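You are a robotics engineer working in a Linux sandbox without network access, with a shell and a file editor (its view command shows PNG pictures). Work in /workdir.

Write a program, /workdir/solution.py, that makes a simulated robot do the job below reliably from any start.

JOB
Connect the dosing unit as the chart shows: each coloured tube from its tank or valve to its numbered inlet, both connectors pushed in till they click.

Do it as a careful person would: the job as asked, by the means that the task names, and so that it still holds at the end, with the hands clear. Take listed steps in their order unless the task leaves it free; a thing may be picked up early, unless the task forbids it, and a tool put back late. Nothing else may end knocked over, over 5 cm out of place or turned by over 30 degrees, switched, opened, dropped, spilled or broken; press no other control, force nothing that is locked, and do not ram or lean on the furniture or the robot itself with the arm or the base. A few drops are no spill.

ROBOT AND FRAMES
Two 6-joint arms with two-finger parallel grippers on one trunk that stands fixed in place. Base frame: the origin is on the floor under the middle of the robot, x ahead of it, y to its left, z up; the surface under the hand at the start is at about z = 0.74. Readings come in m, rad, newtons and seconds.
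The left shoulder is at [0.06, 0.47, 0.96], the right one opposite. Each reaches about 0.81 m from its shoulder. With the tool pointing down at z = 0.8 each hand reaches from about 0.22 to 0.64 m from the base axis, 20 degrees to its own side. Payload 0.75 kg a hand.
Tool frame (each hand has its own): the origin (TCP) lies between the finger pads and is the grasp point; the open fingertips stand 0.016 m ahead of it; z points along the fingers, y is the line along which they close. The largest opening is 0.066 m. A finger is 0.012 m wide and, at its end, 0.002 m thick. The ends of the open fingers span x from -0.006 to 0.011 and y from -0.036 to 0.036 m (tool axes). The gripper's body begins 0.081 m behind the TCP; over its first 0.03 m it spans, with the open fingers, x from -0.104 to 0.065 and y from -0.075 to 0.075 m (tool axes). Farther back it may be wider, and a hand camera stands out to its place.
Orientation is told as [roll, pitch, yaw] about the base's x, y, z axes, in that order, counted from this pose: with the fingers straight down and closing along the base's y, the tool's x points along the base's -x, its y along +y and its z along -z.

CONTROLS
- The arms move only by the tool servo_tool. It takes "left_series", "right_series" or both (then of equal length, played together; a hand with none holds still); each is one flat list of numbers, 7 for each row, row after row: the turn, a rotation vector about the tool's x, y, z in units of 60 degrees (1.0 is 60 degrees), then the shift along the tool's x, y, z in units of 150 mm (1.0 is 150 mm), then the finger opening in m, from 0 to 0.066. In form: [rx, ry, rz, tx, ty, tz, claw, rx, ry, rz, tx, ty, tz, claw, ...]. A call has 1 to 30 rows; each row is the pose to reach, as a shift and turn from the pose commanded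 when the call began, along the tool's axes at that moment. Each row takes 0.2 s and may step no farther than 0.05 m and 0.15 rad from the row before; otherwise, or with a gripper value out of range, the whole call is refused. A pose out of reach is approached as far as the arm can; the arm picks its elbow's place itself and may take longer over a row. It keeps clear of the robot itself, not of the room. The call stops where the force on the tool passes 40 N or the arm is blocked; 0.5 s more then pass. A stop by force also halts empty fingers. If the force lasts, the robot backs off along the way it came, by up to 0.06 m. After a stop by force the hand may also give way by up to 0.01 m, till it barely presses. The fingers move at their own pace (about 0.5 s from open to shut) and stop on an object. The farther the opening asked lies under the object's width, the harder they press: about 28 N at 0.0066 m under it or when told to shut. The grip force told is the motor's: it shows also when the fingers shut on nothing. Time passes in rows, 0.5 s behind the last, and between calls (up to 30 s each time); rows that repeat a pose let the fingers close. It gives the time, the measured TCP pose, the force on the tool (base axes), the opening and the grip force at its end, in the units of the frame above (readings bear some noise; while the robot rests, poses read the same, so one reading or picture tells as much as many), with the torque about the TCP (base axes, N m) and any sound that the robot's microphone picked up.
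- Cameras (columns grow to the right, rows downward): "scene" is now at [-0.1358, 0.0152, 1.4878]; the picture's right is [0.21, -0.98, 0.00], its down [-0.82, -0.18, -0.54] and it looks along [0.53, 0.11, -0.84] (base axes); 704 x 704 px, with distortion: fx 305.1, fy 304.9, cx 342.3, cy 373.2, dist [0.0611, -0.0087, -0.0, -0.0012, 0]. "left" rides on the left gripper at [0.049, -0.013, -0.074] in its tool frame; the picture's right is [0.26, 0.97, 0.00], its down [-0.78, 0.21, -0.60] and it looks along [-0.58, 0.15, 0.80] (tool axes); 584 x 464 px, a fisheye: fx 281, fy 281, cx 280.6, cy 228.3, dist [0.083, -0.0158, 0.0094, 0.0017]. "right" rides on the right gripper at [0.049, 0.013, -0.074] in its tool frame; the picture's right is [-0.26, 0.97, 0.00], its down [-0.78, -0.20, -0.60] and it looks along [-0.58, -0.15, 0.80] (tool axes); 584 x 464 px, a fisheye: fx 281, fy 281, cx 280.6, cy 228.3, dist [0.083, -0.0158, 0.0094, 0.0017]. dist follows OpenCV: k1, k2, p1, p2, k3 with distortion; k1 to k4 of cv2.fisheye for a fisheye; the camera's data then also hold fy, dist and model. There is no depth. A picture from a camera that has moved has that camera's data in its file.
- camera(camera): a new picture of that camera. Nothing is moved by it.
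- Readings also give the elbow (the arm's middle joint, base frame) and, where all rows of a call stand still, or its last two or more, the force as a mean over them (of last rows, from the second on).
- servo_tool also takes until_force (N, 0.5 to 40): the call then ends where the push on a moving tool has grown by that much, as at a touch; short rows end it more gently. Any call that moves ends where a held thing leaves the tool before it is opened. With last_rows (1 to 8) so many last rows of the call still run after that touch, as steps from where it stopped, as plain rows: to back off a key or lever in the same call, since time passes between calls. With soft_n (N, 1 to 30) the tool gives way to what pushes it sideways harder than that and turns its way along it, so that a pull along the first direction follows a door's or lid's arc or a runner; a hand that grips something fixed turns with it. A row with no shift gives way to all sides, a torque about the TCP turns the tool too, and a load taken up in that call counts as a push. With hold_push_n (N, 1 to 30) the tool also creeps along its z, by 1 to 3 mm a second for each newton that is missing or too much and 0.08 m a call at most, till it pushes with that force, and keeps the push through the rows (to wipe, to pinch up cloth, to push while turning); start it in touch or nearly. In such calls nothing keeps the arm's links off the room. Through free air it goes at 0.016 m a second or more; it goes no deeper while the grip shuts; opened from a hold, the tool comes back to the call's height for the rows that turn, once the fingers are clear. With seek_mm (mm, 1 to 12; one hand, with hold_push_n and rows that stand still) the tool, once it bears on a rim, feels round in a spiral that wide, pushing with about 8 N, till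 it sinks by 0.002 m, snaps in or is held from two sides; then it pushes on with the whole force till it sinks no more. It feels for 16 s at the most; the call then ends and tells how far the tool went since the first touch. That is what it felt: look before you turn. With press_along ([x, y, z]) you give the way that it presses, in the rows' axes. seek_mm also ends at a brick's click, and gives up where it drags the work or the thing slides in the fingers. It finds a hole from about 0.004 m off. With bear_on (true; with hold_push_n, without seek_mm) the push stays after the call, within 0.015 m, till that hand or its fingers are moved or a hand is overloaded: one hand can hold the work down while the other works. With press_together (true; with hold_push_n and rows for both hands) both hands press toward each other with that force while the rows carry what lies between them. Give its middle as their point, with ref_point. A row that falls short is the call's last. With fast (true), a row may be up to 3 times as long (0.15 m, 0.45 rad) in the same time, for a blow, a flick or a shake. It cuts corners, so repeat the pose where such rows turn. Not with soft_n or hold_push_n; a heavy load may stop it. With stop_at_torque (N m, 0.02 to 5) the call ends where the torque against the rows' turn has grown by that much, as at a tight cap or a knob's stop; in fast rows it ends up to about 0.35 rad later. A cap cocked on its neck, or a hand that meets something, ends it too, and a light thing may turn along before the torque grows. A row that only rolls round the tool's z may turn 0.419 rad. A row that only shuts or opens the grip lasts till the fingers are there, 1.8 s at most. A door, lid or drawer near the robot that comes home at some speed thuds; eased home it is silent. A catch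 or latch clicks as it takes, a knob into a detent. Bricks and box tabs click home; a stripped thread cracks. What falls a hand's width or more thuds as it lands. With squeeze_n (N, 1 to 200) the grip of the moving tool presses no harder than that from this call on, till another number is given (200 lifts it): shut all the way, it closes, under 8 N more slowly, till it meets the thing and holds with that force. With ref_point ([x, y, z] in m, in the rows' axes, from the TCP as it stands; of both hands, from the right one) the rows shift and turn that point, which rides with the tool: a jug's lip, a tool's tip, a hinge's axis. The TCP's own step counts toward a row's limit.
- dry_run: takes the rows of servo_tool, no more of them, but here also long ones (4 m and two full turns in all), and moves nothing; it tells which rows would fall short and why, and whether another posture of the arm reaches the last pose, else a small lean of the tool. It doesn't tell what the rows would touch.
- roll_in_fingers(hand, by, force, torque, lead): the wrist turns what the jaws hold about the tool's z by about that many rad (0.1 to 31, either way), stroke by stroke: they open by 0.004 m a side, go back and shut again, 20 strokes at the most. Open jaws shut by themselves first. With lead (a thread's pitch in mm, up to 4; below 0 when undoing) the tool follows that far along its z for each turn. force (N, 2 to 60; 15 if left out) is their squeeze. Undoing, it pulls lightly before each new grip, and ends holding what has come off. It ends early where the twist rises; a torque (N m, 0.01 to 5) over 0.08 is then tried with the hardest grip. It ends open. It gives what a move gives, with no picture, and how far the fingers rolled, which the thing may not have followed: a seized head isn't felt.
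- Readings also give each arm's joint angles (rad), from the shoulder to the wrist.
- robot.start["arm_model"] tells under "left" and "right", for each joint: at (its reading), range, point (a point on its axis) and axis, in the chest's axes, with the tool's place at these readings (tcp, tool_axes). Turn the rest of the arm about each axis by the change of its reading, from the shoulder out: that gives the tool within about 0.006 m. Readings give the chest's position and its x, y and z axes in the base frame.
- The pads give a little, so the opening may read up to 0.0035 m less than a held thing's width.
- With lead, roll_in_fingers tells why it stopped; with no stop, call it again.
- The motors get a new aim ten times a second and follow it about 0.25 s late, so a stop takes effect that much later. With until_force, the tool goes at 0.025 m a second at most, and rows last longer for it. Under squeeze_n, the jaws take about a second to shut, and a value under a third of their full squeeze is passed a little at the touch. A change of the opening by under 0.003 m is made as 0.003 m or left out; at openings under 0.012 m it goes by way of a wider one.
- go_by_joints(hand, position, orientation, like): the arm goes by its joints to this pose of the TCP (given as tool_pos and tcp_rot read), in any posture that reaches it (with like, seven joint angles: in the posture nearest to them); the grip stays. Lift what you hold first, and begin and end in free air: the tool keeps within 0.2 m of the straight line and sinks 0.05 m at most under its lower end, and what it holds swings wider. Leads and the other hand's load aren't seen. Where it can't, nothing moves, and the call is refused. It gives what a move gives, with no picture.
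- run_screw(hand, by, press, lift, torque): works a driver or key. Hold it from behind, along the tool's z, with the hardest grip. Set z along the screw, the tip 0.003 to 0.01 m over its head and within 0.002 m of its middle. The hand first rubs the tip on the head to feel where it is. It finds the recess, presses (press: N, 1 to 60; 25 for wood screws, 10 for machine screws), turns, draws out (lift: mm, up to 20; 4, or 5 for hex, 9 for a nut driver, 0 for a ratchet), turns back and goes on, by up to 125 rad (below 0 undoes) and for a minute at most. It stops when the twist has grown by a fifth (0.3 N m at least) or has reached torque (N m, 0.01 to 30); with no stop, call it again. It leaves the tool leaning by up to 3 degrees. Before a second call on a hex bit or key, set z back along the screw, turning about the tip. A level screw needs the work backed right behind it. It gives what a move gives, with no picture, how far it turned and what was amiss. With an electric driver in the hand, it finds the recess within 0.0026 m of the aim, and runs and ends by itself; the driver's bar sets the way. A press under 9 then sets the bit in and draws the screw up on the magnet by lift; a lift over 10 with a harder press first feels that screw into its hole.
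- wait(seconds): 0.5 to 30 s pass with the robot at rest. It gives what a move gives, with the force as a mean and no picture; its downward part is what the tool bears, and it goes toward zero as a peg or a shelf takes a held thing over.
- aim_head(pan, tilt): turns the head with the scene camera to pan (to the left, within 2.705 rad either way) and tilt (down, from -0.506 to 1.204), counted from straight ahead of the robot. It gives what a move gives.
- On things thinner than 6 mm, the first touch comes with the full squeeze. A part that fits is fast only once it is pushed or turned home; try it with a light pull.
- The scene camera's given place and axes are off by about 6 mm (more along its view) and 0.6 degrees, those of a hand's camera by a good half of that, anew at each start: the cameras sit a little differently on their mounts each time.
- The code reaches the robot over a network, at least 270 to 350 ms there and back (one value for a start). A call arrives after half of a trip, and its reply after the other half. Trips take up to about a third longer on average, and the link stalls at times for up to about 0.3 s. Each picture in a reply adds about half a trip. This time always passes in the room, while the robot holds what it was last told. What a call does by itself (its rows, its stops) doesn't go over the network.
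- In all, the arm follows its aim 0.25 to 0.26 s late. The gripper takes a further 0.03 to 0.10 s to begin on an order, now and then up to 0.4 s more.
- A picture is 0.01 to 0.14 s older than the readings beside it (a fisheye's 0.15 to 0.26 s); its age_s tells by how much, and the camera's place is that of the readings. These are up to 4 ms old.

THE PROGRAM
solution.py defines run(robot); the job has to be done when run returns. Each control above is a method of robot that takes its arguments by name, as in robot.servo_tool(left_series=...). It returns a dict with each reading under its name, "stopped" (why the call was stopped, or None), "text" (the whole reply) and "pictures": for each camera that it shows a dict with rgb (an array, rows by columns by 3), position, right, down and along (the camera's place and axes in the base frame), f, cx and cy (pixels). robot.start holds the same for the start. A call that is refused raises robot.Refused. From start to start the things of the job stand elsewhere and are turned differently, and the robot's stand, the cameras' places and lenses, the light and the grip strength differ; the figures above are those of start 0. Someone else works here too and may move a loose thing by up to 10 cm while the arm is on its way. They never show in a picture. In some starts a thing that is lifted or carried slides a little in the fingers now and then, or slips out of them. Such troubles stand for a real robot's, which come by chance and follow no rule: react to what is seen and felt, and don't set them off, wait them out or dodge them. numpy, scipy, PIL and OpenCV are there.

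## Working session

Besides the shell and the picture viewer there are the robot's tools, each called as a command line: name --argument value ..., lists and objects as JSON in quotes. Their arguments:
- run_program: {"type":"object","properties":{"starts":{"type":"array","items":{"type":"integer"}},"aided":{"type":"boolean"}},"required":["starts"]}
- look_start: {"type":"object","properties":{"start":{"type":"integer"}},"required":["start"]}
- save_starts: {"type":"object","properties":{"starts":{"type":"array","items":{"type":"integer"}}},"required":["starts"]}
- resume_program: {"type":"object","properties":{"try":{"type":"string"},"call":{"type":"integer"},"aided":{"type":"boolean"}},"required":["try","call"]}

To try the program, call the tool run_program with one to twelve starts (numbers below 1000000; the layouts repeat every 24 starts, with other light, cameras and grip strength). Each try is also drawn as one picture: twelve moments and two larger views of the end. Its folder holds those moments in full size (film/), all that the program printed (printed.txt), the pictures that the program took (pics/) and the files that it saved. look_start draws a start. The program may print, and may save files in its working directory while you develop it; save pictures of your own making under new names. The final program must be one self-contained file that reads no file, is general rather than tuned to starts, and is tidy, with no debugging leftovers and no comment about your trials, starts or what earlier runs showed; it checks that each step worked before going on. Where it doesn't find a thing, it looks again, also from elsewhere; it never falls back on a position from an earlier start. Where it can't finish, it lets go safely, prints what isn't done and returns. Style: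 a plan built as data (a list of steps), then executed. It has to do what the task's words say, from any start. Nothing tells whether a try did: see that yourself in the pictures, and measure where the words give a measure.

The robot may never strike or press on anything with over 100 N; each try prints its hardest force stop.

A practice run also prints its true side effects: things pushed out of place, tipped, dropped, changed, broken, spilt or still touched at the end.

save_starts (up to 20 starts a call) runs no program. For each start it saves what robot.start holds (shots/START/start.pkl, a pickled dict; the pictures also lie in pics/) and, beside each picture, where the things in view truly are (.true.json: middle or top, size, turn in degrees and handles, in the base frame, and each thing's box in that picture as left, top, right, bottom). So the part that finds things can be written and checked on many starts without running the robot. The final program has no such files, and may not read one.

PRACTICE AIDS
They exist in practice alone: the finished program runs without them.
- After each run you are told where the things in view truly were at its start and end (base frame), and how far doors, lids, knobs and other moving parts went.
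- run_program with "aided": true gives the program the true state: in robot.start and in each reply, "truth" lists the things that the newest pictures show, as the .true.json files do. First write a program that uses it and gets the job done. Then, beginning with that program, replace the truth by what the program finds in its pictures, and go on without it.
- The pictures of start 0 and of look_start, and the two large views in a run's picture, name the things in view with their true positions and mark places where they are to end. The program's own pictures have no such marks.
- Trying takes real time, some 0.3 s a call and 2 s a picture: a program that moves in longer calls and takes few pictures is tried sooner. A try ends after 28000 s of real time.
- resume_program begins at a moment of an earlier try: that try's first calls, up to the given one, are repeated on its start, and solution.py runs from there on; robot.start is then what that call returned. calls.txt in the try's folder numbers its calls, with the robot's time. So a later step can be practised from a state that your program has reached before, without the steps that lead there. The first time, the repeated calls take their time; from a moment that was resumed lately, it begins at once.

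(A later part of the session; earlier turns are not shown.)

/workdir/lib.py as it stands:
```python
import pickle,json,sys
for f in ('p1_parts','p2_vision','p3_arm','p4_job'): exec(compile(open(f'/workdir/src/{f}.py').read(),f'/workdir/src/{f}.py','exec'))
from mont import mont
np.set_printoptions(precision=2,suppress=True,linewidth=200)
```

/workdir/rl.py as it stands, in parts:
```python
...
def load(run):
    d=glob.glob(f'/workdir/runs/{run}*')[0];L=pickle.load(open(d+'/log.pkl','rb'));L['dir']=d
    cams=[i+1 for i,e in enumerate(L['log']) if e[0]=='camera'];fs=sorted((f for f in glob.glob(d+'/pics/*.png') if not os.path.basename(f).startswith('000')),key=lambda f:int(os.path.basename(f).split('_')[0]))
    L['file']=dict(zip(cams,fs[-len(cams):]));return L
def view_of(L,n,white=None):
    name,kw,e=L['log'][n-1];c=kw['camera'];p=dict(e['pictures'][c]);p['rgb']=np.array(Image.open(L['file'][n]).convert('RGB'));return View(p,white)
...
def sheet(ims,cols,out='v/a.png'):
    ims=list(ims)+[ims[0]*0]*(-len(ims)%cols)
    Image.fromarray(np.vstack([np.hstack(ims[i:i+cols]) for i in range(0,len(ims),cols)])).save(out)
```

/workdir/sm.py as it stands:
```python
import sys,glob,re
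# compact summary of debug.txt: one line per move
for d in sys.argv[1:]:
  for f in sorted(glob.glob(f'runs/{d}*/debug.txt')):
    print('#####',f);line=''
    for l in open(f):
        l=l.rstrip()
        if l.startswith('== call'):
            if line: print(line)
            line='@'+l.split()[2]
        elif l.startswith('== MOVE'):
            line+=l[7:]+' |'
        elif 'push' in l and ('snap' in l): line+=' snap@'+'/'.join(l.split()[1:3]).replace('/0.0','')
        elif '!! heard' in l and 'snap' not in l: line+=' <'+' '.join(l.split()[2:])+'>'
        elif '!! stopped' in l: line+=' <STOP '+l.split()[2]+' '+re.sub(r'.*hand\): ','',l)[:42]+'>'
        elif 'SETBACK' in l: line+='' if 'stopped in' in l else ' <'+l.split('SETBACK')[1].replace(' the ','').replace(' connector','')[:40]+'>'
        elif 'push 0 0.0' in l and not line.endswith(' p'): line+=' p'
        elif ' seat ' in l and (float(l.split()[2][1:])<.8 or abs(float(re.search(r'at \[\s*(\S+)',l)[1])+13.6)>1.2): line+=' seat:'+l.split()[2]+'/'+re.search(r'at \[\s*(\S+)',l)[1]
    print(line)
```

```bash
cd /workdir; cp -r src src_023; python sm.py 023
```

```text
##### runs/023_start25/debug.txt
@27 blu(-130,323,-24) WATER l P12 L10/0 c1.2 k0.0 | p snap@23/3.0
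@66 gre(-72,-277,-12) FLOOR r P18 L0/0 c0.1 k0.0 | p snap@19/2.0
@102 gre(-42,-214,-21) i4 r P18 L0/10 c0.4 k0.0 | p snap@14
@134 yel(-53,-134,11) DISH  r P18 L-20/0 c1.3 k0.0 | p snap@16
@172 blu(-143,247,-47) i1 l P12 L-10/0 c2.7 k2.2 | <0 PART 0> p snap@14
@208 pin(-84,206,-21) HAND  l P18 L10/0 c1.2 k0.8 | p snap@18
@242 pin(-108,137,-24) i3 l P12 L-10/-20 c1.7 k0.4 | p snap@14
@274 pur(-108,62,-12) GLASS l P12 L10/0 c1.8 k1.3 | p snap@14
@306 pur(-119,-10,-38) i5 r P18 L10/0 c0.5 k0.0 | p snap@14
@338 yel(-64,-62,12) i2 r P30 L0/20 c3.7 k1.5 | <0 PART 8> <yellow is not where it was seen> seat:q0.00/-13.1
@358 yel(-54,-87,4) i2 r P24 L0/20 c4.1 k1.5 | <0 PART -8> p snap@14
@399
@424
##### runs/023_start28/debug.txt
@27 yel(-105,-136,-24) DISH  r P18 L0/0 c0.1 k0.0 | p snap@14
@63 blu(-76,355,-11) WATER l P12 L0/0 c0.2 k0.0 | p snap@16
@97 gre(-71,-259,34) FLOOR r P12 L-20/0 c2.1 k0.0 | p snap@16
@130 pin(-101,105,-12) i3 r P18 L20/0 c1.3 k0.0 | p <pink does not click into inlet 3>
@194 pin(-102,107,-11) i3 r P24 L10/0 c0.8 k0.0 | p <pink does not click into inlet 3> seat:q0.00/-13.1
@258 pin(-105,103,0) i3 l P24 L0/0 c3.1 k0.0 TO(-135,71) |
@273 blu(-63,258,-15) i1 l P24 L10/-20 c1.4 k0.0 | p snap@16
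@306 pin(-110,154,-10) HAND  l P18 L0/0 c0.2 k0.2 | p snap@14
@339 pur(-72,50,10) GLASS l P24 L-10/0 c2.1 k0.0 | p snap@16
@372 pur(-23,-19,0) i5 r P18 L-10/0 c3.7 k3.4 | <0 PART 3> p snap@18
@414 gre(-88,-164,29) i4 r P12 L-10/0 c2.1 k1.5 | <0 PART 5> p snap@14
@465 yel(-64,0,36) i2 r P18 L-10/0 c1.2 k0.9 | p snap@14
@497 pin(-133,79,-48) i3 r P12 L10/0 c1.3 k0.0 | p <pink does not click into inlet 3> seat:q0.00/-13.1
@560 pin(-132,76,-59) i3 r P12 L10/0 c2.3 k0.0 | p <pink does not click into inlet 3> seat:q0.00/-13.1
@624 pin(-132,74,-59) i3 r P18 L20/0 c3.5 k0.0 | p snap@14
@658 seat:q0.99/-14.8
@683
##### runs/023_start37/debug.txt
@27 blu(-65,342,2) WATER l P12 L0/0 c0.3 k0.0 | p snap@18
@61 gre(-46,-285,0) FLOOR r P12 L0/0 c0.2 k0.0 | p snap@21/2.0
@99 yel(-121,-156,-9) DISH  r P18 L-10/0 c0.4 k0.0 | p snap@18/1.0
@134 pur(-54,73,-24) GLASS l P18 L10/0 c0.4 k0.0 | p snap@16
@168 blu(-60,270,6) i1 l P30 L10/0 c1.1 k0.5 | p snap@14
@203 pin(-71,163,-26) HAND  l P18 L0/0 c1.6 k1.5 | <0 PART 8> p snap@14
@242 pur(-87,9,-33) i5 l P12 L0/0 c2.3 k0.0 TO(-152,-35) |
@260 yel(-85,-58,17) i2 l P18 L-20/0 c1.9 k0.0 | p snap@14
@293 pin(-30,205,5) i3 l P24 L0/-10 c1.2 k0.6 | p snap@11.5
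@324 pur(-147,-37,-59) i5 r P18 L10/0 c0.4 k0.0 | p snap@14
@372 gre(-48,-212,-12) i4 r P24 L0/0 c0.3 k0.0 | p snap@16
@405
@431
##### runs/023_start38/debug.txt
@27 blu(-117,335,0) WATER l P12 L10/0 c0.5 k0.0 | p snap@16
@61 pin(-65,125,36) i3 l P24 L0/-10 c0.7 k0.0 | p snap@14
@94 blu(-87,226,-27) i1 l P12 L10/0 c0.5 k0.0 | p snap@16
@127 pin(-106,184,35) HAND  l P18 L0/0 c0.1 k0.0 | p snap@16
@162 yel(-51,-161,-9) DISH  r P18 L-10/0 c0.9 k0.5 | p snap@14
@195 yel(-42,-89,-10) i2 r P30 L-10/20 c2.9 k0.6 | p <yellow does not click into inlet 2>
@226 gre(-93,-227,7) i4 r P12 L0/10 c0.5 k0.0 | p snap@14
@258 gre(-84,-286,-48) FLOOR r P18 L0/0 c0.1 k0.0 | p snap@16
@292 yel(-41,55,39) i2 l P30 L-20/0 c1.6 k0.0 | < RETHINK>
@298 yel(-40,57,34) i2 l P30 L-10/0 c1.4 k0.8 | p snap@19/2.0
@339 pur(-134,-32,0) i5 r P12 L10/10 c3.1 k0.0 COLLAR TO(-199,47) |
@355 pur(-126,-14,-12) GLASS l P18 L0/0 c0.1 k0.0 | p <purple does not click into GLASS CLEANER> <414 pop> seat:q0.00/-13.1
@421 pur(-148,163,59) i5 l P18 L10/10 c3.1 k0.3 TO(-213,103) | <0 PART -2>
@441 pur(-209,104,59) i5 r P24 L0/0 c0.1 k0.0 | p snap@16
@474 pur(-136,6,-15) GLASS l P12 L-10/0 c1.7 k0.7 | <purple has shifted too far infingers>
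@498 pur(-107,28,35) GLASS l P12 L-10/0 c3.4 k1.5 | p <purple does not click into GLASS CLEANER> seat:q1.00/-20.3
@538 pur(-19,163,0) GLASS l P24 L0/0 c1.3 k3.0 INPORT | p snap@18/1.0
@564 yel(-102,-39,-25) DISH  r P18 L10/0 c3.0 k2.6 | p snap@16
@599 seat:q1.00/-15.8 seat:q0.99/-14.9
@626
##### runs/023_start40/debug.txt
@27 blu(-112,333,12) WATER l P12 L0/0 c0.4 k0.0 | p snap@16
@60 gre(-82,-272,-12) FLOOR r P18 L0/0 c0.1 k0.0 | p snap@23/3.0
@100 pur(-94,47,-12) GLASS l P18 L0/0 c0.1 k0.0 | p snap@14
@132 yel(-112,-121,-23) DISH  r P18 L0/0 c0.1 k0.0 | p snap@16
@167 pin(-73,124,43) i3 l P24 L0/-10 c0.6 k0.0 | p snap@14
@199 blu(-66,241,-12) i1 l P18 L10/0 c1.0 k0.6 | p snap@16
@233 pin(-116,183,41) HAND  l P18 L-10/0 c0.4 k0.0 | <STOP 242 the held thing left the tool; the commande> seat:q0.00/-13.1
@248 pin(-123,185,48) HAND  l P12 L0/0 c0.7 k0.0 | p snap@16
@282 yel(-24,-71,-24) i2 r P30 L20/20 c5.8 k2.4 | <yellow does not show infingers>
@307 yel(-22,-64,-25) i2 r P12 L10/10 c3.8 k0.0 COLLAR TO(-60,-52) |
@322 pur(-81,-100,-54) i5 r P18 L20/0 c1.3 k0.0 | p snap@14
@355 yel(-40,-29,12) i2 l P30 L-10/0 c3.0 k0.8 | p snap@16
@392 gre(-68,-200,-12) i4 r P18 L0/10 c0.5 k0.1 | p snap@16
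@442
@468
##### runs/023_start41/debug.txt
@27 yel(-117,-132,-21) DISH  r P18 L0/0 c0.1 k0.0 | p snap@14
@59 blu(-97,330,2) WATER l P18 L10/0 c0.4 k0.0 | p snap@16
@93 gre(-103,-295,-13) FLOOR r P18 L0/0 c0.1 k0.0 | p snap@23/3.0
@132 pur(-112,76,12) GLASS l P18 L0/0 c0.1 k0.0 | p snap@16
@166 blu(-71,240,-16) i1 l P12 L-10/0 c1.0 k0.4 | p snap@16
@200 pin(-101,205,12) HAND  l P12 L-10/0 c1.9 k1.2 | p snap@16
@233 pur(-93,8,-48) i5 r P12 L20/0 c1.7 k0.0 | p snap@14
@265 pin(-57,105,-25) i3 l P18 L-10/-20 c1.9 k0.7 | p snap@19/2.0
@302 yel(-75,-48,19) i2 l P18 L-20/-10 c2.3 k0.3 | p snap@14
@335 gre(-44,-206,-8) i4 r P12 L0/0 c2.8 k0.0 COLLAR TO(-109,-228) |
@351 gre(-77,-186,17) i4 r P18 L0/10 c0.7 k0.4 | p snap@16
@385
@411
##### runs/023_start42/debug.txt
@27 yel(-97,-145,5) DISH  r P18 L0/0 c0.1 k0.0 | p snap@16
@60 pin(-128,175,0) HAND  l P18 L0/0 c0.1 k0.0 | p snap@16
@93 pur(-73,51,-6) GLASS l P18 L0/0 c0.1 k0.0 | p snap@16
@126 yel(-92,-56,26) i2 l P18 L-20/-10 c2.3 k0.0 | p snap@16
@159 pur(-79,-18,-36) i5 r P18 L20/0 c1.3 k0.0 | p snap@14
@191 gre(-49,-230,-2) i4 r P18 L0/10 c0.3 k0.0 | p snap@14
@223 gre(-67,-276,-48) FLOOR r P18 L0/0 c0.1 k0.0 | p snap@19/2.0
@259 pin(-126,100,-48) i3 l P24 L20/-10 c2.0 k0.0 | p snap@14
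@294 blu(-96,301,-30) i1 l P12 L20/0 c1.5 k0.0 | p snap@14
@326 blu(-74,326,48) WATER l P18 L0/0 c0.1 k0.0 | p snap@18
@360
@387
##### runs/023_start43/debug.txt
@27 yel(-109,-138,-12) DISH  r P18 L0/0 c0.1 k0.0 | p snap@14
@59 pin(-142,193,24) HAND  l P18 L0/0 c0.1 k0.0 | p snap@18/1.0
@95 gre(-46,-283,6) FLOOR r P12 L0/0 c0.2 k0.0 | <STOP 104 the held thing left the tool; the commande>
@110 pur(-131,63,12) GLASS l P18 L0/0 c0.1 k0.0 | p snap@16
@143 blu(-73,373,9) WATER l P12 L0/0 c0.2 k0.0 | p snap@18/1.0
@178 gre(-50,-289,1) FLOOR r P18 L-10/0 c0.8 k0.0 | p snap@18/1.0
@214 yel(-67,-60,18) i2 l P24 L-20/0 c2.5 k0.0 | p snap@14
@251 gre(-53,-210,0) i4 r P18 L0/10 c0.3 k0.0 | p snap@16
@285 pur(-106,-3,-41) i5 r P18 L10/0 c1.2 k0.4 | p snap@14
@321 pin(-98,117,-36) i3 l P24 L10/-10 c2.6 k1.5 | <STOP 337 the force on the tool passed its limit at >
@347 pin(-61,77,-36) i3 l P18 L0/-20 c1.3 k0.0 | p snap@16
@383 blu(-58,301,17) i1 l P24 L0/0 c0.4 k0.2 | p snap@14
@420 seat:q1.00/-16. seat:q1.00/-16.7
@445 yel(-15,42,0) i2 l P24 L0/0 c0.1 k3.0 INPORT | p <469 pop> p snap@16
@494 seat:q1.00/-15.9
@519
```

```bash
cd /workdir; awk '/== call 130/,/== call 194/' runs/023_start28/debug.txt | cut -c1-190
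```

```text
== call 130 t 192 loose bl(-63,258,-15) ye(-62,-47,0) pi(-86,175,-12) pi(-101,105,-12) gr(-88,-163,29) pu(-66,-23,11) pu(-72,50,2)
== MOVE pin(-101,105,-12) i3 r P18 L20/0 c1.3 k0.0
  #133 sight q0.96 m3 at [-104.5  106.7  -37.2] ax [-12.6  -0.9] hand [ 2.5  3.7 73.7] 18.9 ERR [-0.6  0.7  0.8] yaw 0.2 tilt 0
   blocked 0000000000000000000000000000000000000000000000000
  #135 sight q0.98 m3 at [-104.3  106.8  -37.7] ax [-12.9  -0.1] hand [-2.   1.1 33. ] 17.3 ERR [-0.4  0.8  0.3] yaw -0.1 tilt 0
  #137 sight q0.99 m3 at [-104.3  106.8  -37.7] ax [-13.   -0.2] hand [-2.  -2.4 16.1] 18.0 ERR [-0.4  0.8  0.3] yaw -0.1 tilt 0
   grasp miss [ 0.7 -2.3  0.7] 0.0167
  #141 held q0.95 m2* at [-63.9   0.   -1.4] ax [1.3 0.5] hand [-1.4  0.  16.1] 17.2 ERR [-1.   0.   0.6] yaw 0.3 tilt 0
  #143 held q0.95 m2* at [-49.6  -0.   -1.2] ax [-0.1 -0.6] hand [-1.2  0.1 15.7] 17.9 ERR [-0.7 -0.   0.8] yaw -0.1 tilt -1
  #145 held q0.93 m2 at [-39.6  -1.5  -0.6] ax [-0.   0.4] hand [-1.   0.1 15.5] 17.5 ERR [-1.7  0.5  0.4] yaw -0.0 tilt 0
   tip [-5.2  1.  -0.4]
   tip [-3.   0.8 -0.4]
   tip [-1.   1.2  0.1]
   push 0 0.0 [-1.2 -0.1] tip [ 0.2 -0.4  0.2] 
   push 0 0.0 [-0.8 -0.3] tip [ 0.3 -0.2  0. ] 
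   push 2 0.0 [-0.6 -0.3] tip [ 0.4 -0.3  0. ] 
   push 4 0.0 [-0.4 -0.3] tip [ 0.4 -0.5  0.1] 
   push 6.5 0.0 [ 0.1 -0.4] tip [ 0.5 -0.6  0.1] 
  #157 held q0.98 m1* at [-62.8  -0.9  -1. ] ax [-0.5  1.3] hand [-1.4 -0.  16.1] 16.3 ERR [-0.9  0.1  0. ] yaw 0.5 tilt 0
  #159 held q0.95 m2* at [-49.7   0.5   0.5] ax [-0.  -0.8] hand [-1.2 -0.  15.7] 17.0 ERR [-0.8  0.5  0.5] yaw -0.0 tilt -1
  #161 held q0.95 m2 at [-39.5  -1.   -0.4] ax [-0.   0.3] hand [-1.2 -0.  15.6] 16.7 ERR [-1.6 -0.   0.6] yaw -0.0 tilt 0
   tip [-5.  -0.3 -0. ]
   tip [-1.8  0.6 -0.1]
   push 0 0.0 [-0.6  0.1] tip [-0.5 -0.9  0.2] 
   push 0 0.0 [ 0.3 -0.1] tip [-0.2 -0.4  0. ] 
   push 2 0.0 [ 0.6 -0.2] tip [1.6 0.4 1.1] 
   push 4 0.0 [ 0.2 -1.3] tip [1.7 0.3 1. ] 
   push 6.5 0.0 [-0.1 -2.2] tip [1.8 0.2 0.9] 
  #172 held q0.95 m1* at [-63.1  -0.9  -0. ] ax [-0.5  1.8] hand [-1.3 -0.  15.7] 14.9 ERR [-1.2  0.1 -0. ] yaw 0.5 tilt 1
  #174 held q0.93 m2* at [-49.3   0.2  -0.4] ax [ 0.2 -0.6] hand [-1.1 -0.  15.3] 15.3 ERR [-1.4  0.2  0.6] yaw 0.2 tilt -1
  #176 held q0.98 m2 at [-40.3  -0.5  -0.2] ax [0.  0.1] hand [-1.1 -0.  15.3] 14.9 ERR [-1.4  0.5  0.8] yaw 0.0 tilt 0
   tip [-5.2 -0.3 -0.8]
   tip [-2.3  0.   0.3]
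   push 0 0.0 [-0.  -0.3] tip [-0.6  0.6 -0.3] 
   push 0 0.0 [-0.6  0. ] tip [-0.1  0.6 -0.4] 
   push 2 0.0 [-1.2  0.5] tip [-0.3  0.5 -0.5] 
   push 4 0.0 [-1.8  0.9] tip [1.1 0.  0.4] 
   push 6.5 0.0 [-1.8  0.5] tip [ 1.3 -0.2  0.4] 
  !! SETBACK the pink connector does not click into inlet 3
== call 194 t 283 loose bl(-63,258,-15) ye(-61,-47,0) pi(-99,165,-3) pi(-102,107,-11) gr(-88,-163,29) pu(-66,-23,12) pu(-73,50,4)
```

```bash
cd /workdir; cat > t30.py <<'E'
from rl import *
import sys
# depth history of seated connectors from truth
for run in sys.argv[1:]:
    L=load(run);last={};print('##',run)
    for i,(name,kw,e) in enumerate(L['log']):
        if e.get('heard') and 'snap' not in e['heard']: print(i+1,e['heard'])
        for t in e.get('truth') or []:
            c=t['centre']
            if 'connector' in t['name'] and c[0]>.505 and abs(c[2]-.786)<.003:
                k=(t['name'][:3],round(c[1]/.02))
                k=next((kk for kk in last if kk[0]==k[0] and abs(kk[1]-k[1])<=1),k)
                if k not in last or abs(last[k]-c[0])>.0007:
                    if k in last: print(i+1,k,np.round(c,4),t['yaw'],t['tilt'])
                    last[k]=c[0]
E
python t30.py 023_start38 023_start43 023_start28; python - <<'E'
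from rl import *
L=load('023_start43');print([e for n,k,e in L['log'] if n=='camera'][-1]['truth'])
E
```

```text
## 023_start38
53 ('blu', 17) [0.51 0.34 0.79] -90.0 89
54 ('blu', 17) [0.51 0.34 0.79] -90.0 90
86 ('pin', 0) [0.51 0.01 0.79] -90.0 90
87 ('pin', 0) [0.51 0.01 0.79] -90.0 90
118 ('blu', 4) [0.51 0.09 0.79] -90.0 91
119 ('blu', 4) [0.51 0.09 0.79] -91.0 91
120 ('blu', 4) [0.51 0.09 0.79] -91.0 91
153 ('pin', 13) [0.51 0.26 0.79] -90.0 89
154 ('pin', 13) [0.51 0.26 0.79] -90.0 89
155 ('pin', 13) [0.51 0.26 0.79] -90.0 90
186 ('yel', -8) [ 0.51 -0.16  0.79] -90.0 91
187 ('yel', -8) [ 0.51 -0.16  0.79] -90.0 91
188 ('yel', -8) [ 0.51 -0.16  0.79] -90.0 90
249 ('gre', -2) [ 0.51 -0.04  0.79] -91.0 89
250 ('gre', -2) [ 0.51 -0.04  0.79] -92.0 89
251 ('gre', -2) [ 0.51 -0.04  0.79] -91.0 90
283 ('gre', -12) [ 0.51 -0.25  0.79] -90.0 89
284 ('gre', -12) [ 0.51 -0.25  0.79] -90.0 89
285 ('gre', -12) [ 0.51 -0.25  0.79] -90.0 89
331 ('yel', 2) [0.51 0.05 0.79] -92.0 92
332 ('yel', 2) [0.51 0.05 0.79] -92.0 91
348 ('yel', -8) [ 0.51 -0.16  0.79] -95.0 89
353 ('yel', 2) [0.51 0.05 0.79] -89.0 88
367 ('yel', -8) [ 0.51 -0.16  0.79] -99.0 90
385 ('yel', -8) [ 0.51 -0.16  0.79] -99.0 90
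409 ('yel', -8) [ 0.51 -0.15  0.79] -103.0 90
410 ('yel', -8) [ 0.51 -0.15  0.79] -110.0 90
412 ('yel', 2) [0.51 0.05 0.79] -96.0 90
414 pop
466 ('pur', -4) [ 0.51 -0.08  0.79] -90.0 90
467 ('pur', -4) [ 0.51 -0.08  0.79] -90.0 90
487 ('pin', 0) [0.51 0.01 0.79] -96.0 88
523 ('pur', 8) [0.51 0.17 0.79] -90.0 90
524 ('pur', 8) [0.51 0.17 0.79] -90.0 91
527 ('pur', 8) [0.51 0.17 0.79] -90.0 91
534 ('pur', 8) [0.51 0.17 0.79] -88.0 92
555 ('pur', 8) [0.51 0.17 0.79] -90.0 92
556 ('pur', 8) [0.51 0.17 0.79] -91.0 89
557 ('pur', 8) [0.51 0.17 0.79] -90.0 88
588 ('yel', -8) [ 0.51 -0.16  0.79] -90.0 90
589 ('yel', -8) [ 0.51 -0.16  0.79] -90.0 91
590 ('yel', -8) [ 0.51 -0.16  0.79] -91.0 91
592 ('yel', -8) [ 0.51 -0.16  0.79] -90.0 90
## 023_start43
51 ('yel', -8) [ 0.51 -0.16  0.79] -90.0 90
52 ('yel', -8) [ 0.51 -0.16  0.79] -90.0 90
85 ('pin', 13) [0.51 0.26 0.79] -90.0 88
87 ('pin', 13) [0.51 0.26 0.79] -90.0 88
88 ('pin', 13) [0.51 0.26 0.79] -90.0 88
134 ('pur', 8) [0.51 0.17 0.79] -90.0 89
135 ('pur', 8) [0.51 0.17 0.79] -90.0 89
136 ('pur', 8) [0.51 0.17 0.79] -90.0 89
168 ('blu', 17) [0.51 0.34 0.79] -89.0 88
169 ('blu', 17) [0.51 0.34 0.79] -89.0 87
171 ('blu', 17) [0.51 0.34 0.79] -89.0 89
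172 ('blu', 17) [0.51 0.34 0.79] -89.0 89
205 ('gre', -12) [ 0.51 -0.25  0.79] -91.0 87
206 ('gre', -12) [ 0.51 -0.25  0.79] -91.0 87
207 ('gre', -12) [ 0.51 -0.25  0.79] -90.0 89
242 ('yel', 2) [0.51 0.05 0.79] -90.0 90
243 ('yel', 2) [0.51 0.05 0.79] -90.0 90
244 ('yel', 2) [0.51 0.05 0.79] -90.0 90
276 ('gre', -2) [ 0.51 -0.04  0.79] -90.0 89
277 ('gre', -2) [ 0.51 -0.04  0.79] -90.0 89
278 ('gre', -2) [ 0.51 -0.04  0.79] -90.0 89
312 ('pur', -4) [ 0.51 -0.08  0.79] -90.0 89
313 ('pur', -4) [ 0.51 -0.08  0.79] -90.0 89
314 ('pur', -4) [ 0.51 -0.08  0.79] -90.0 90
334 ('pur', 8) [0.51 0.16 0.79] -79.0 88
335 ('yel', 2) [0.51 0.04 0.79] -77.0 94
335 ('pur', 8) [0.51 0.17 0.79] -91.0 90
337 ('yel', 2) [0.51 0.04 0.78] -79.0 95
339 ('yel', 2) [0.51 0.04 0.79] -86.0 91
374 ('pin', 0) [0.51 0.01 0.79] -90.0 88
375 ('pin', 0) [0.51 0.01 0.79] -90.0 88
376 ('pin', 0) [0.51 0.01 0.79] -90.0 89
412 ('blu', 4) [0.51 0.09 0.79] -90.0 89
413 ('blu', 4) [0.51 0.09 0.79] -90.0 89
457 ('yel', 2) [0.51 0.05 0.79] -89.0 91
458 ('yel', 2) [0.51 0.05 0.79] -89.0 91
469 pop
484 ('yel', 2) [0.51 0.05 0.79] -90.0 89
485 ('yel', 2) [0.51 0.05 0.79] -90.0 89
486 ('yel', 2) [0.51 0.05 0.79] -90.0 89
487 ('yel', 2) [0.51 0.05 0.79] -90.0 89
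## 023_start28
55 ('yel', -13) [ 0.51 -0.26  0.79] -89.0 88
56 ('yel', -13) [ 0.51 -0.26  0.79] -89.0 89
57 ('yel', -13) [ 0.51 -0.26  0.79] -89.0 89
88 ('blu', 12) [0.51 0.23 0.79] -90.0 89
89 ('blu', 12) [0.51 0.23 0.79] -90.0 89
90 ('blu', 12) [0.51 0.23 0.79] -90.0 90
121 ('gre', -17) [ 0.51 -0.35  0.79] -91.0 88
122 ('gre', -17) [ 0.51 -0.35  0.79] -91.0 89
123 ('gre', -17) [ 0.51 -0.35  0.79] -91.0 89
297 ('blu', -1) [ 0.51 -0.01  0.79] -90.0 89
298 ('blu', -1) [ 0.51 -0.01  0.79] -90.0 90
299 ('blu', -1) [ 0.51 -0.01  0.79] -90.0 90
331 ('pin', 8) [0.51 0.15 0.79] -90.0 90
332 ('pin', 8) [0.51 0.15 0.79] -91.0 89
333 ('pin', 8) [0.51 0.15 0.79] -90.0 90
362 ('pur', 3) [0.51 0.07 0.79] -90.0 89
364 ('pur', 3) [0.51 0.07 0.79] -90.0 90
365 ('pur', 3) [0.51 0.07 0.79] -90.0 90
406 ('pur', -9) [ 0.51 -0.18  0.79] -90.0 89
407 ('pur', -9) [ 0.51 -0.18  0.79] -90.0 89
457 ('gre', -7) [ 0.51 -0.14  0.79] -90.0 89
458 ('gre', -7) [ 0.51 -0.14  0.79] -90.0 89
489 ('yel', -3) [ 0.51 -0.05  0.79] -90.0 91
490 ('yel', -3) [ 0.51 -0.05  0.79] -90.0 91
650 ('pin', -5) [ 0.51 -0.1   0.79] -90.0 90
651 ('pin', -5) [ 0.51 -0.1   0.79] -90.0 90
[{'name': 'green tube', 'centre': [0.394, -0.142, 0.763], 'corners': [[0.347, -0.091, 0.75], [0.365, -0.208, 0.753], [0.486, -0.247, 0.786], [0.486, -0.037, 0.786]], 'top_z': 0.786}, {'name': 'green connector', 'centre': [0.513, -0.037, 0.786], 'size': [0.017, 0.017, 0.058], 'yaw': -90.0, 'tilt': 90, 'foot_top_z': [0.776, 0.796]}, {'name': 'green connector', 'centre': [0.513, -0.247, 0.786], 'size': [0.017, 0.017, 0.058], 'yaw': -90.0, 'tilt': 90, 'foot_top_z': [0.777, 0.795]}, {'name': 'pink tube', 'centre': [0.401, 0.129, 0.764], 'corners': [[0.371, 0.194, 0.751], [0.36, 0.07, 0.752], [0.486, 0.005, 0.787], [0.486, 0.255, 0.786]], 'top_z':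 0.787}, {'name': 'pink connector', 'centre': [0.513, 0.255, 0.786], 'size': [0.017, 0.017, 0.058], 'yaw': -90.0, 'tilt': 90, 'foot_top_z': [0.778, 0.794]}, {'name': 'pink connector', 'centre': [0.513, 0.005, 0.786], 'size': [0.017, 0.017, 0.058], 'yaw': -90.0, 'tilt': 89, 'foot_top_z': [0.775, 0.797]}, {'name': 'blue tube', 'centre': [0.4, 0.212, 0.764], 'corners': [[0.369, 0.277, 0.752], [0.359, 0.154, 0.753], [0.486, 0.089, 0.787], [0.486, 0.335, 0.786]], 'top_z': 0.787}, {'name': 'blue connector', 'centre': [0.513, 0.335, 0.786], 'size': [0.017, 0.017, 0.058], 'yaw': -89.0, 'tilt': 90, 'foot_top_z': [0.778, 0.795]}, {'name': 'blue connector', 'centre': [0.513, 0.089, 0.786], 'size': [0.017, 0.017, 0.058], 'yaw': -90.0, 'tilt': 89, 'foot_top_z': [0.778, 0.795]}, {'name': 'yellow tube', 'centre': [0.394, -0.059, 0.763], 'corners': [[0.35, -0.006, 0.754], [0.345, -0.113, 0.745], [0.486, -0.16, 0.786], [0.486, 0.047, 0.787]], 'top_z': 0.787}, {'name': 'yellow connector', 'centre': [0.513, 0.047, 0.786], 'size': [0.017, 0.017, 0.058], 'yaw': -90.0, 'tilt': 90, 'foot_top_z': [0.777, 0.795]}, {'name': 'yellow connector', 'centre': [0.513, -0.16, 0.786], 'size': [0.017, 0.017, 0.058], 'yaw': -90.0, 'tilt': 90, 'foot_top_z': [0.777, 0.794]}, {'name': 'purple tube', 'centre': [0.405, 0.035, 0.766], 'corners': [[0.368, 0.088, 0.759], [0.361, -0.023, 0.753], [0.486, -0.079, 0.786], [0.484, 0.168, 0.786]], 'top_z': 0.786}, {'name': 'purple connector', 'centre': [0.511, 0.168, 0.786], 'size': [0.017, 0.017, 0.058], 'yaw': -90.0, 'tilt': 90, 'foot_top_z': [0.777, 0.795]}, {'name': 'purple connector', 'centre': [0.513, -0.079, 0.786], 'size': [0.017, 0.017, 0.058], 'yaw': -90.0, 'tilt': 90, 'foot_top_z': [0.777, 0.795]}, {'name': 'cup peg', 'centre': [0.416, -0.431, 0.792], 'size':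 [0.018, 0.018, 0.096], 'yaw': -90.0, 'tilt': 0, 'foot_top_z': [0.744, 0.84]}]
```

```bash
cd /workdir; cat > t31.py <<'E'
from rl import *
import sys
np.set_printoptions(precision=1,suppress=True,linewidth=200)
run,col,py,a,b=sys.argv[1],sys.argv[2],float(sys.argv[3]),int(sys.argv[4]),int(sys.argv[5])
L=load(run)
for i,(name,kw,e) in enumerate(L['log']):
    if a<=i+1<=b and e.get('truth'):
        T=[t for t in e['truth'] if t['name']==col+' connector']
        if not T: continue
        t=min(T,key=lambda t:np.linalg.norm(np.array(t['centre'])-[.5,py,.786]))
        side='left' if 'left_series' in kw else 'right'
        print(i+1,name[:5],(np.array(t['centre'])-[.4965,py,.786])*1e3,t['yaw']+90,t['tilt']-90,t['foot_top_z'],*( [side[0],'F',np.array(e[side+'_wrist_force']),'w',e[side+'_gripper_width']] if name!='camera' else []),e.get('heard',''))
E
python t31.py 023_start28 pink -.095 144 186; python t31.py 023_start28 pink -.095 640 653
```

```text
144 servo [-8.5 -2.  -1. ] 0.0 0 [0.774, 0.795] r F [-4.1 -3.5  0.8] w 0.0165 
145 camer [-8.5 -2.  -1. ] 0.0 0 [0.774, 0.795] 
146 servo [-3.5  1.  -2. ] 0.0 0 [0.774, 0.795] r F [-4.5 -4.7  0.2] w 0.0165 
147 servo [-1.5  0.  -1. ] 1.0 -1 [0.773, 0.796] r F [-4.8 -4.5 -0.2] w 0.0165 
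148 servo [ 0.5  1.  -1. ] 0.0 -1 [0.774, 0.796] r F [0.9 0.6 2. ] w 0.0165 
149 servo [ 1.5 -1.  -1. ] 0.0 -1 [0.774, 0.796] r F [-4.4 -3.5  2.4] w 0.0165 
150 servo [ 1.5  0.  -1. ] 0.0 -1 [0.774, 0.796] r F [-6.1 -4.1  3.1] w 0.0165 
151 servo [ 1.5  0.  -1. ] 0.0 -1 [0.774, 0.796] r F [-6.7 -4.8  3.1] w 0.0165 
152 servo [ 1.5  0.  -1. ] 0.0 -1 [0.774, 0.796] r F [-11.2  -5.3   3.3] w 0.0165 
153 servo [ 1.5  0.  -1. ] 0.0 -1 [0.774, 0.796] r F [-10.5  -3.1   3.1] w 0.0165 
154 servo [ 1.5  0.  -1. ] -1.0 -1 [0.774, 0.796] r F [-0.4  1.5  1.9] w 0.0165 
155 servo [-41.5  -3.   -8. ] 0.0 0 [0.768, 0.789] r F [ 3.4  3.7 -2.4] w 0.0165 
156 servo [-32.5  -1.   -1. ] -1.0 0 [0.774, 0.796] r F [-3.5 -4.1  1.2] w 0.0165 
157 camer [-32.5  -1.   -1. ] -1.0 0 [0.774, 0.796] 
158 servo [-19.5   0.    0. ] 0.0 -1 [0.775, 0.797] r F [-3.8 -3.7  0. ] w 0.0165 
159 camer [-19.5   0.    0. ] 0.0 -1 [0.775, 0.797] 
160 servo [-8.5 -1.  -1. ] 0.0 0 [0.774, 0.796] r F [-3.8 -3.9  1.2] w 0.0165 
161 camer [-8.5 -1.  -1. ] 0.0 0 [0.774, 0.796] 
162 servo [-3.5 -1.  -1. ] 0.0 -1 [0.774, 0.796] r F [-4.4 -3.9  0.6] w 0.0165 
163 servo [-0.5  0.  -1. ] 0.0 -1 [0.774, 0.796] r F [-3.5 -4.3  0.8] w 0.0165 
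164 servo [ 0.5 -1.  -1. ] 0.0 -1 [0.774, 0.796] r F [-3.4 -2.6  0.8] w 0.0165 
165 servo [ 1.5 -1.  -1. ] 0.0 -1 [0.774, 0.796] r F [-2.5 -2.4  2.1] w 0.0165 
166 servo [2.5 0.  0. ] 0.0 -1 [0.775, 0.797] r F [-5.5 -4.7  1.7] w 0.0165 
167 servo [2.5 0.  0. ] 0.0 -1 [0.775, 0.797] r F [-7.9 -4.1  5.3] w 0.0165 
168 servo [2.5 0.  0. ] 0.0 -1 [0.775, 0.797] r F [-11.4  -3.    6.8] w 0.0165 
169 servo [2.5 0.  0. ] 0.0 0 [0.775, 0.797] r F [-4.8 -2.3  3.1] w 0.0165 
170 servo [-41.5  -2.   -7. ] -1.0 1 [0.769, 0.79] r F [ 4.8  4.9 -2.4] w 0.0163 
171 servo [-32.5  -1.    0. ] -1.0 1 [0.775, 0.797] r F [-3.8 -4.   1.8] w 0.0163 
172 camer [-32.5  -1.    0. ] -1.0 1 [0.775, 0.797] 
173 servo [-18.5   0.   -1. ] 0.0 -1 [0.774, 0.796] r F [-2.9 -4.2  0.2] w 0.0163 
174 camer [-18.5   0.   -1. ] 0.0 -1 [0.774, 0.796] 
175 servo [-9.5 -1.  -1. ] 0.0 0 [0.774, 0.796] r F [-3.  -3.4  0.9] w 0.0163 
176 camer [-9.5 -1.  -1. ] 0.0 0 [0.774, 0.796] 
177 servo [-3.5 -1.  -2. ] 0.0 -1 [0.773, 0.795] r F [-3.6 -3.8  0.7] w 0.0163 
178 servo [-0.5  0.  -1. ] 0.0 -1 [0.774, 0.796] r F [-4.6 -4.6  0.4] w 0.0163 
179 servo [ 0.5  0.  -1. ] 0.0 -1 [0.774, 0.795] r F [-3.7 -4.7  1.1] w 0.0163 
180 servo [ 1.5  0.  -1. ] 0.0 -1 [0.774, 0.795] r F [-6.2 -5.5  1.8] w 0.0163 
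181 servo [ 1.5  0.  -1. ] 0.0 -1 [0.774, 0.796] r F [-10.2  -4.9   2.8] w 0.0163 
182 servo [2.5 0.  0. ] 0.0 -1 [0.775, 0.796] r F [-9.8 -2.6  2.6] w 0.0163 
183 servo [2.5 0.  0. ] 0.0 -1 [0.775, 0.797] r F [-14.9  -4.9   4.3] w 0.0163 
184 servo [ 2.5  0.  -1. ] 0.0 1 [0.774, 0.796] r F [1.5 1.2 2.3] w 0.0163 
185 servo [ 2.5  0.  -1. ] -1.0 1 [0.774, 0.796] r F [0.2 1.7 2.5] w 0.0163 
186 servo [-34.5  -2.   -9. ] -1.0 3 [0.766, 0.788] r F [ 5.6  5.3 -3.1] w 0.016 
640 servo [-8.5 -1.  -1. ] 0.0 0 [0.774, 0.796] r F [-2.6 -4.2  0.9] w 0.0165 
641 camer [-7.5 -1.  -1. ] 0.0 0 [0.774, 0.796] 
642 servo [-4.5  1.  -2. ] 0.0 0 [0.773, 0.795] r F [-4.2 -3.3  0.2] w 0.0165 
643 servo [-0.5 -1.  -2. ] 1.0 0 [0.773, 0.796] r F [-3.8 -4.8 -0.5] w 0.0165 
644 servo [ 0.5  0.  -1. ] 1.0 0 [0.773, 0.796] r F [-4.  -4.1  0.4] w 0.0165 
645 servo [ 1.5  0.  -1. ] 1.0 0 [0.774, 0.796] r F [-3.9 -1.9  0.9] w 0.0165 
646 servo [ 1.5  0.  -1. ] 1.0 0 [0.774, 0.796] r F [-8.8 -5.   3.5] w 0.0165 
647 servo [4.5 0.  0. ] 1.0 0 [0.775, 0.797] r F [-7.4 -2.6  0.8] w 0.0165 
648 servo [8.5 0.  0. ] 1.0 0 [0.775, 0.797] r F [-6.4 -0.3  0.9] w 0.0165 
649 servo [11.5  0.   0. ] 1.0 0 [0.775, 0.797] r F [-13.4  -3.3   3.7] w 0.0165 
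650 servo [12.5  0.   0. ] 0.0 0 [0.775, 0.797] r F [-17.9  -4.8   5.4] w 0.0165 
651 servo [16.5  0.   0. ] 0.0 0 [0.775, 0.797] r F [-19.3  -2.1   3.5] w 0.0165 snap
652 servo [16.5  0.   0. ] 0.0 0 [0.775, 0.797] r F [-2.4 -2.   3.9] w 0.0165 
653 servo [16.5  0.   0. ] 0.0 0 [0.775, 0.797] r F [-2.  -1.9 -0.5] w 0.0275 
```

```bash
cd /workdir; awk '/== call 321/,/== call 347/' runs/023_start43/debug.txt | cut -c1-190; python t31.py 023_start43 pink .005 329 343; python - <<'E'
from rl import *
L=load('023_start43')
ns=[n for n in sorted(L['file']) if 321<=n<=348];print(ns)
ims=[]
for n in ns:
    v=view_of(L,n);im=(255*(v.rgb/255)**.8).astype(np.uint8)
    if im.shape[0]>500: continue
    cv2.putText(im,str(n),(5,20),0,.7,(255,255,0),2);ims.append(im)
sheet(ims,3)
E
```

```text
== call 321 t 459 loose bl(-59,301,15) pi(-98,117,-36)
== MOVE pin(-98,117,-36) i3 l P24 L10/-10 c2.6 k1.5
  #324 sight q0.86 m1 at [-99.2 117.6 -38.4] ax [-31.6   0.1] hand [-1.2 -0.6 73.6] 24.5 ERR [-0.3  0.6 -0.4] yaw -0.5 tilt 0
   blocked 0000000000000000000000000000000000000111112222233
  #326 sight q0.84 m1 at [-93.3 110.5 -38.4] ax [-36.4   0.2] hand [-9.6 -2.5 35.3] 22.6 ERR [ 0.6  0.5 -0.4] yaw -0.5 tilt 0
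  #328 sight q0.44 m1 at [-86.2 101.3 -37.6] ax [-40.8   8. ] hand [-11.2  -3.8  19.4] 15.1 ERR [ 1.7  2.3 -2.6] yaw 1.0 tilt 8
  #330 sight q0.79 m0 at [-83.   92.7 -35.7] ax [-40.5   8.8] hand [-10.7  -4.7  17.5] 23.2 ERR [-0.1  0.7 -0.7] yaw -0.7 tilt 8
  #332 sight q0.77 m0 at [-78.1  88.8 -36.5] ax [-36.9   2.8] hand [-9.7 -3.5 18.7] 30.6 ERR [-1.2  1.8  0.5] yaw -0.2 tilt 3
   grasp miss [-7.5 -3.9  4.7] 0.0159
  #336 held q0.78 m0 at [-30.   52.   -6.1] ax [11.3 19.7] hand [-13.5   0.6  12.7] 8.7 ERR [-1.1  0.  -0.1] yaw 4.1 tilt 21
  !! stopped 337 stopped in row 4 (left hand): the force on the tool passed its limit at 40 N (the readings are from after the stop); the commanded pose is now the measured one
  !! SETBACK the left arm stopped in row 4 (left hand): the force on the tool passed its limit at 40 N (the readings are from after the stop)
== call 347 t 505 loose bl(-58,301,17) pi(-61,77,-36)
329 servo [-53.5  92.  -35. ] -45.0 8 [0.738, 0.764] l F [ 2.6 -2.8 -0.6] w 0.0269 
330 camer [-53.5  92.  -35. ] -45.0 8 [0.738, 0.764] 
331 servo [-47.5  87.  -37. ] -40.0 3 [0.739, 0.759] l F [-4.1  6.7  8.4] w 0.0267 
332 camer [-47.5  87.  -37. ] -40.0 3 [0.739, 0.759] 
333 servo [-40.5  90.  -34. ] -39.0 8 [0.738, 0.765] l F [-1.3  3.5  4.6] w 0.0159 
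334 servo [-8.5 69.  23. ] 10.0 3 [0.799, 0.82] l F [-1.8 24.2 -1.3] w 0.0159 
335 servo [ 1.5 52.  -6. ] 8.0 21 [0.761, 0.8] l F [-17.6  32.4   9.4] w 0.0154 
336 camer [ 0.5 52.  -6. ] 8.0 21 [0.761, 0.799] 
337 servo [ 0.5 55.  -9. ] 9.0 18 [0.759, 0.795] l F [-5.6  6.6  6.5] w 0.0156 
338 servo [ 0.5 55.  -9. ] 9.0 18 [0.759, 0.795] l F [-7.8  9.2  4.7] w 0.0154 
339 servo [-27.5  50.   -7. ] 9.0 19 [0.761, 0.798] l F [ 6.2 -3.9 -1.9] w 0.0156 
340 servo [-83.5  84.   51. ] -38.0 22 [0.817, 0.856] l F [ 3.2 -4.5 -2.6] w 0.0156 
341 servo [-44.5  68.  -16. ] -38.0 22 [0.751, 0.79] l F [-3.5  2.7  2. ] w 0.0156 
342 servo [-33.5  77.  -38. ] -36.0 0 [0.74, 0.757] l F [ 1.5 -1.7  0.2] w 0.0267 
343 servo [-33.5  77.  -38. ] -36.0 0 [0.74, 0.757] l F [ 2.4 -4.2 -2.8] w 0.0267 
[321, 324, 326, 328, 330, 332, 336, 344, 347]
```

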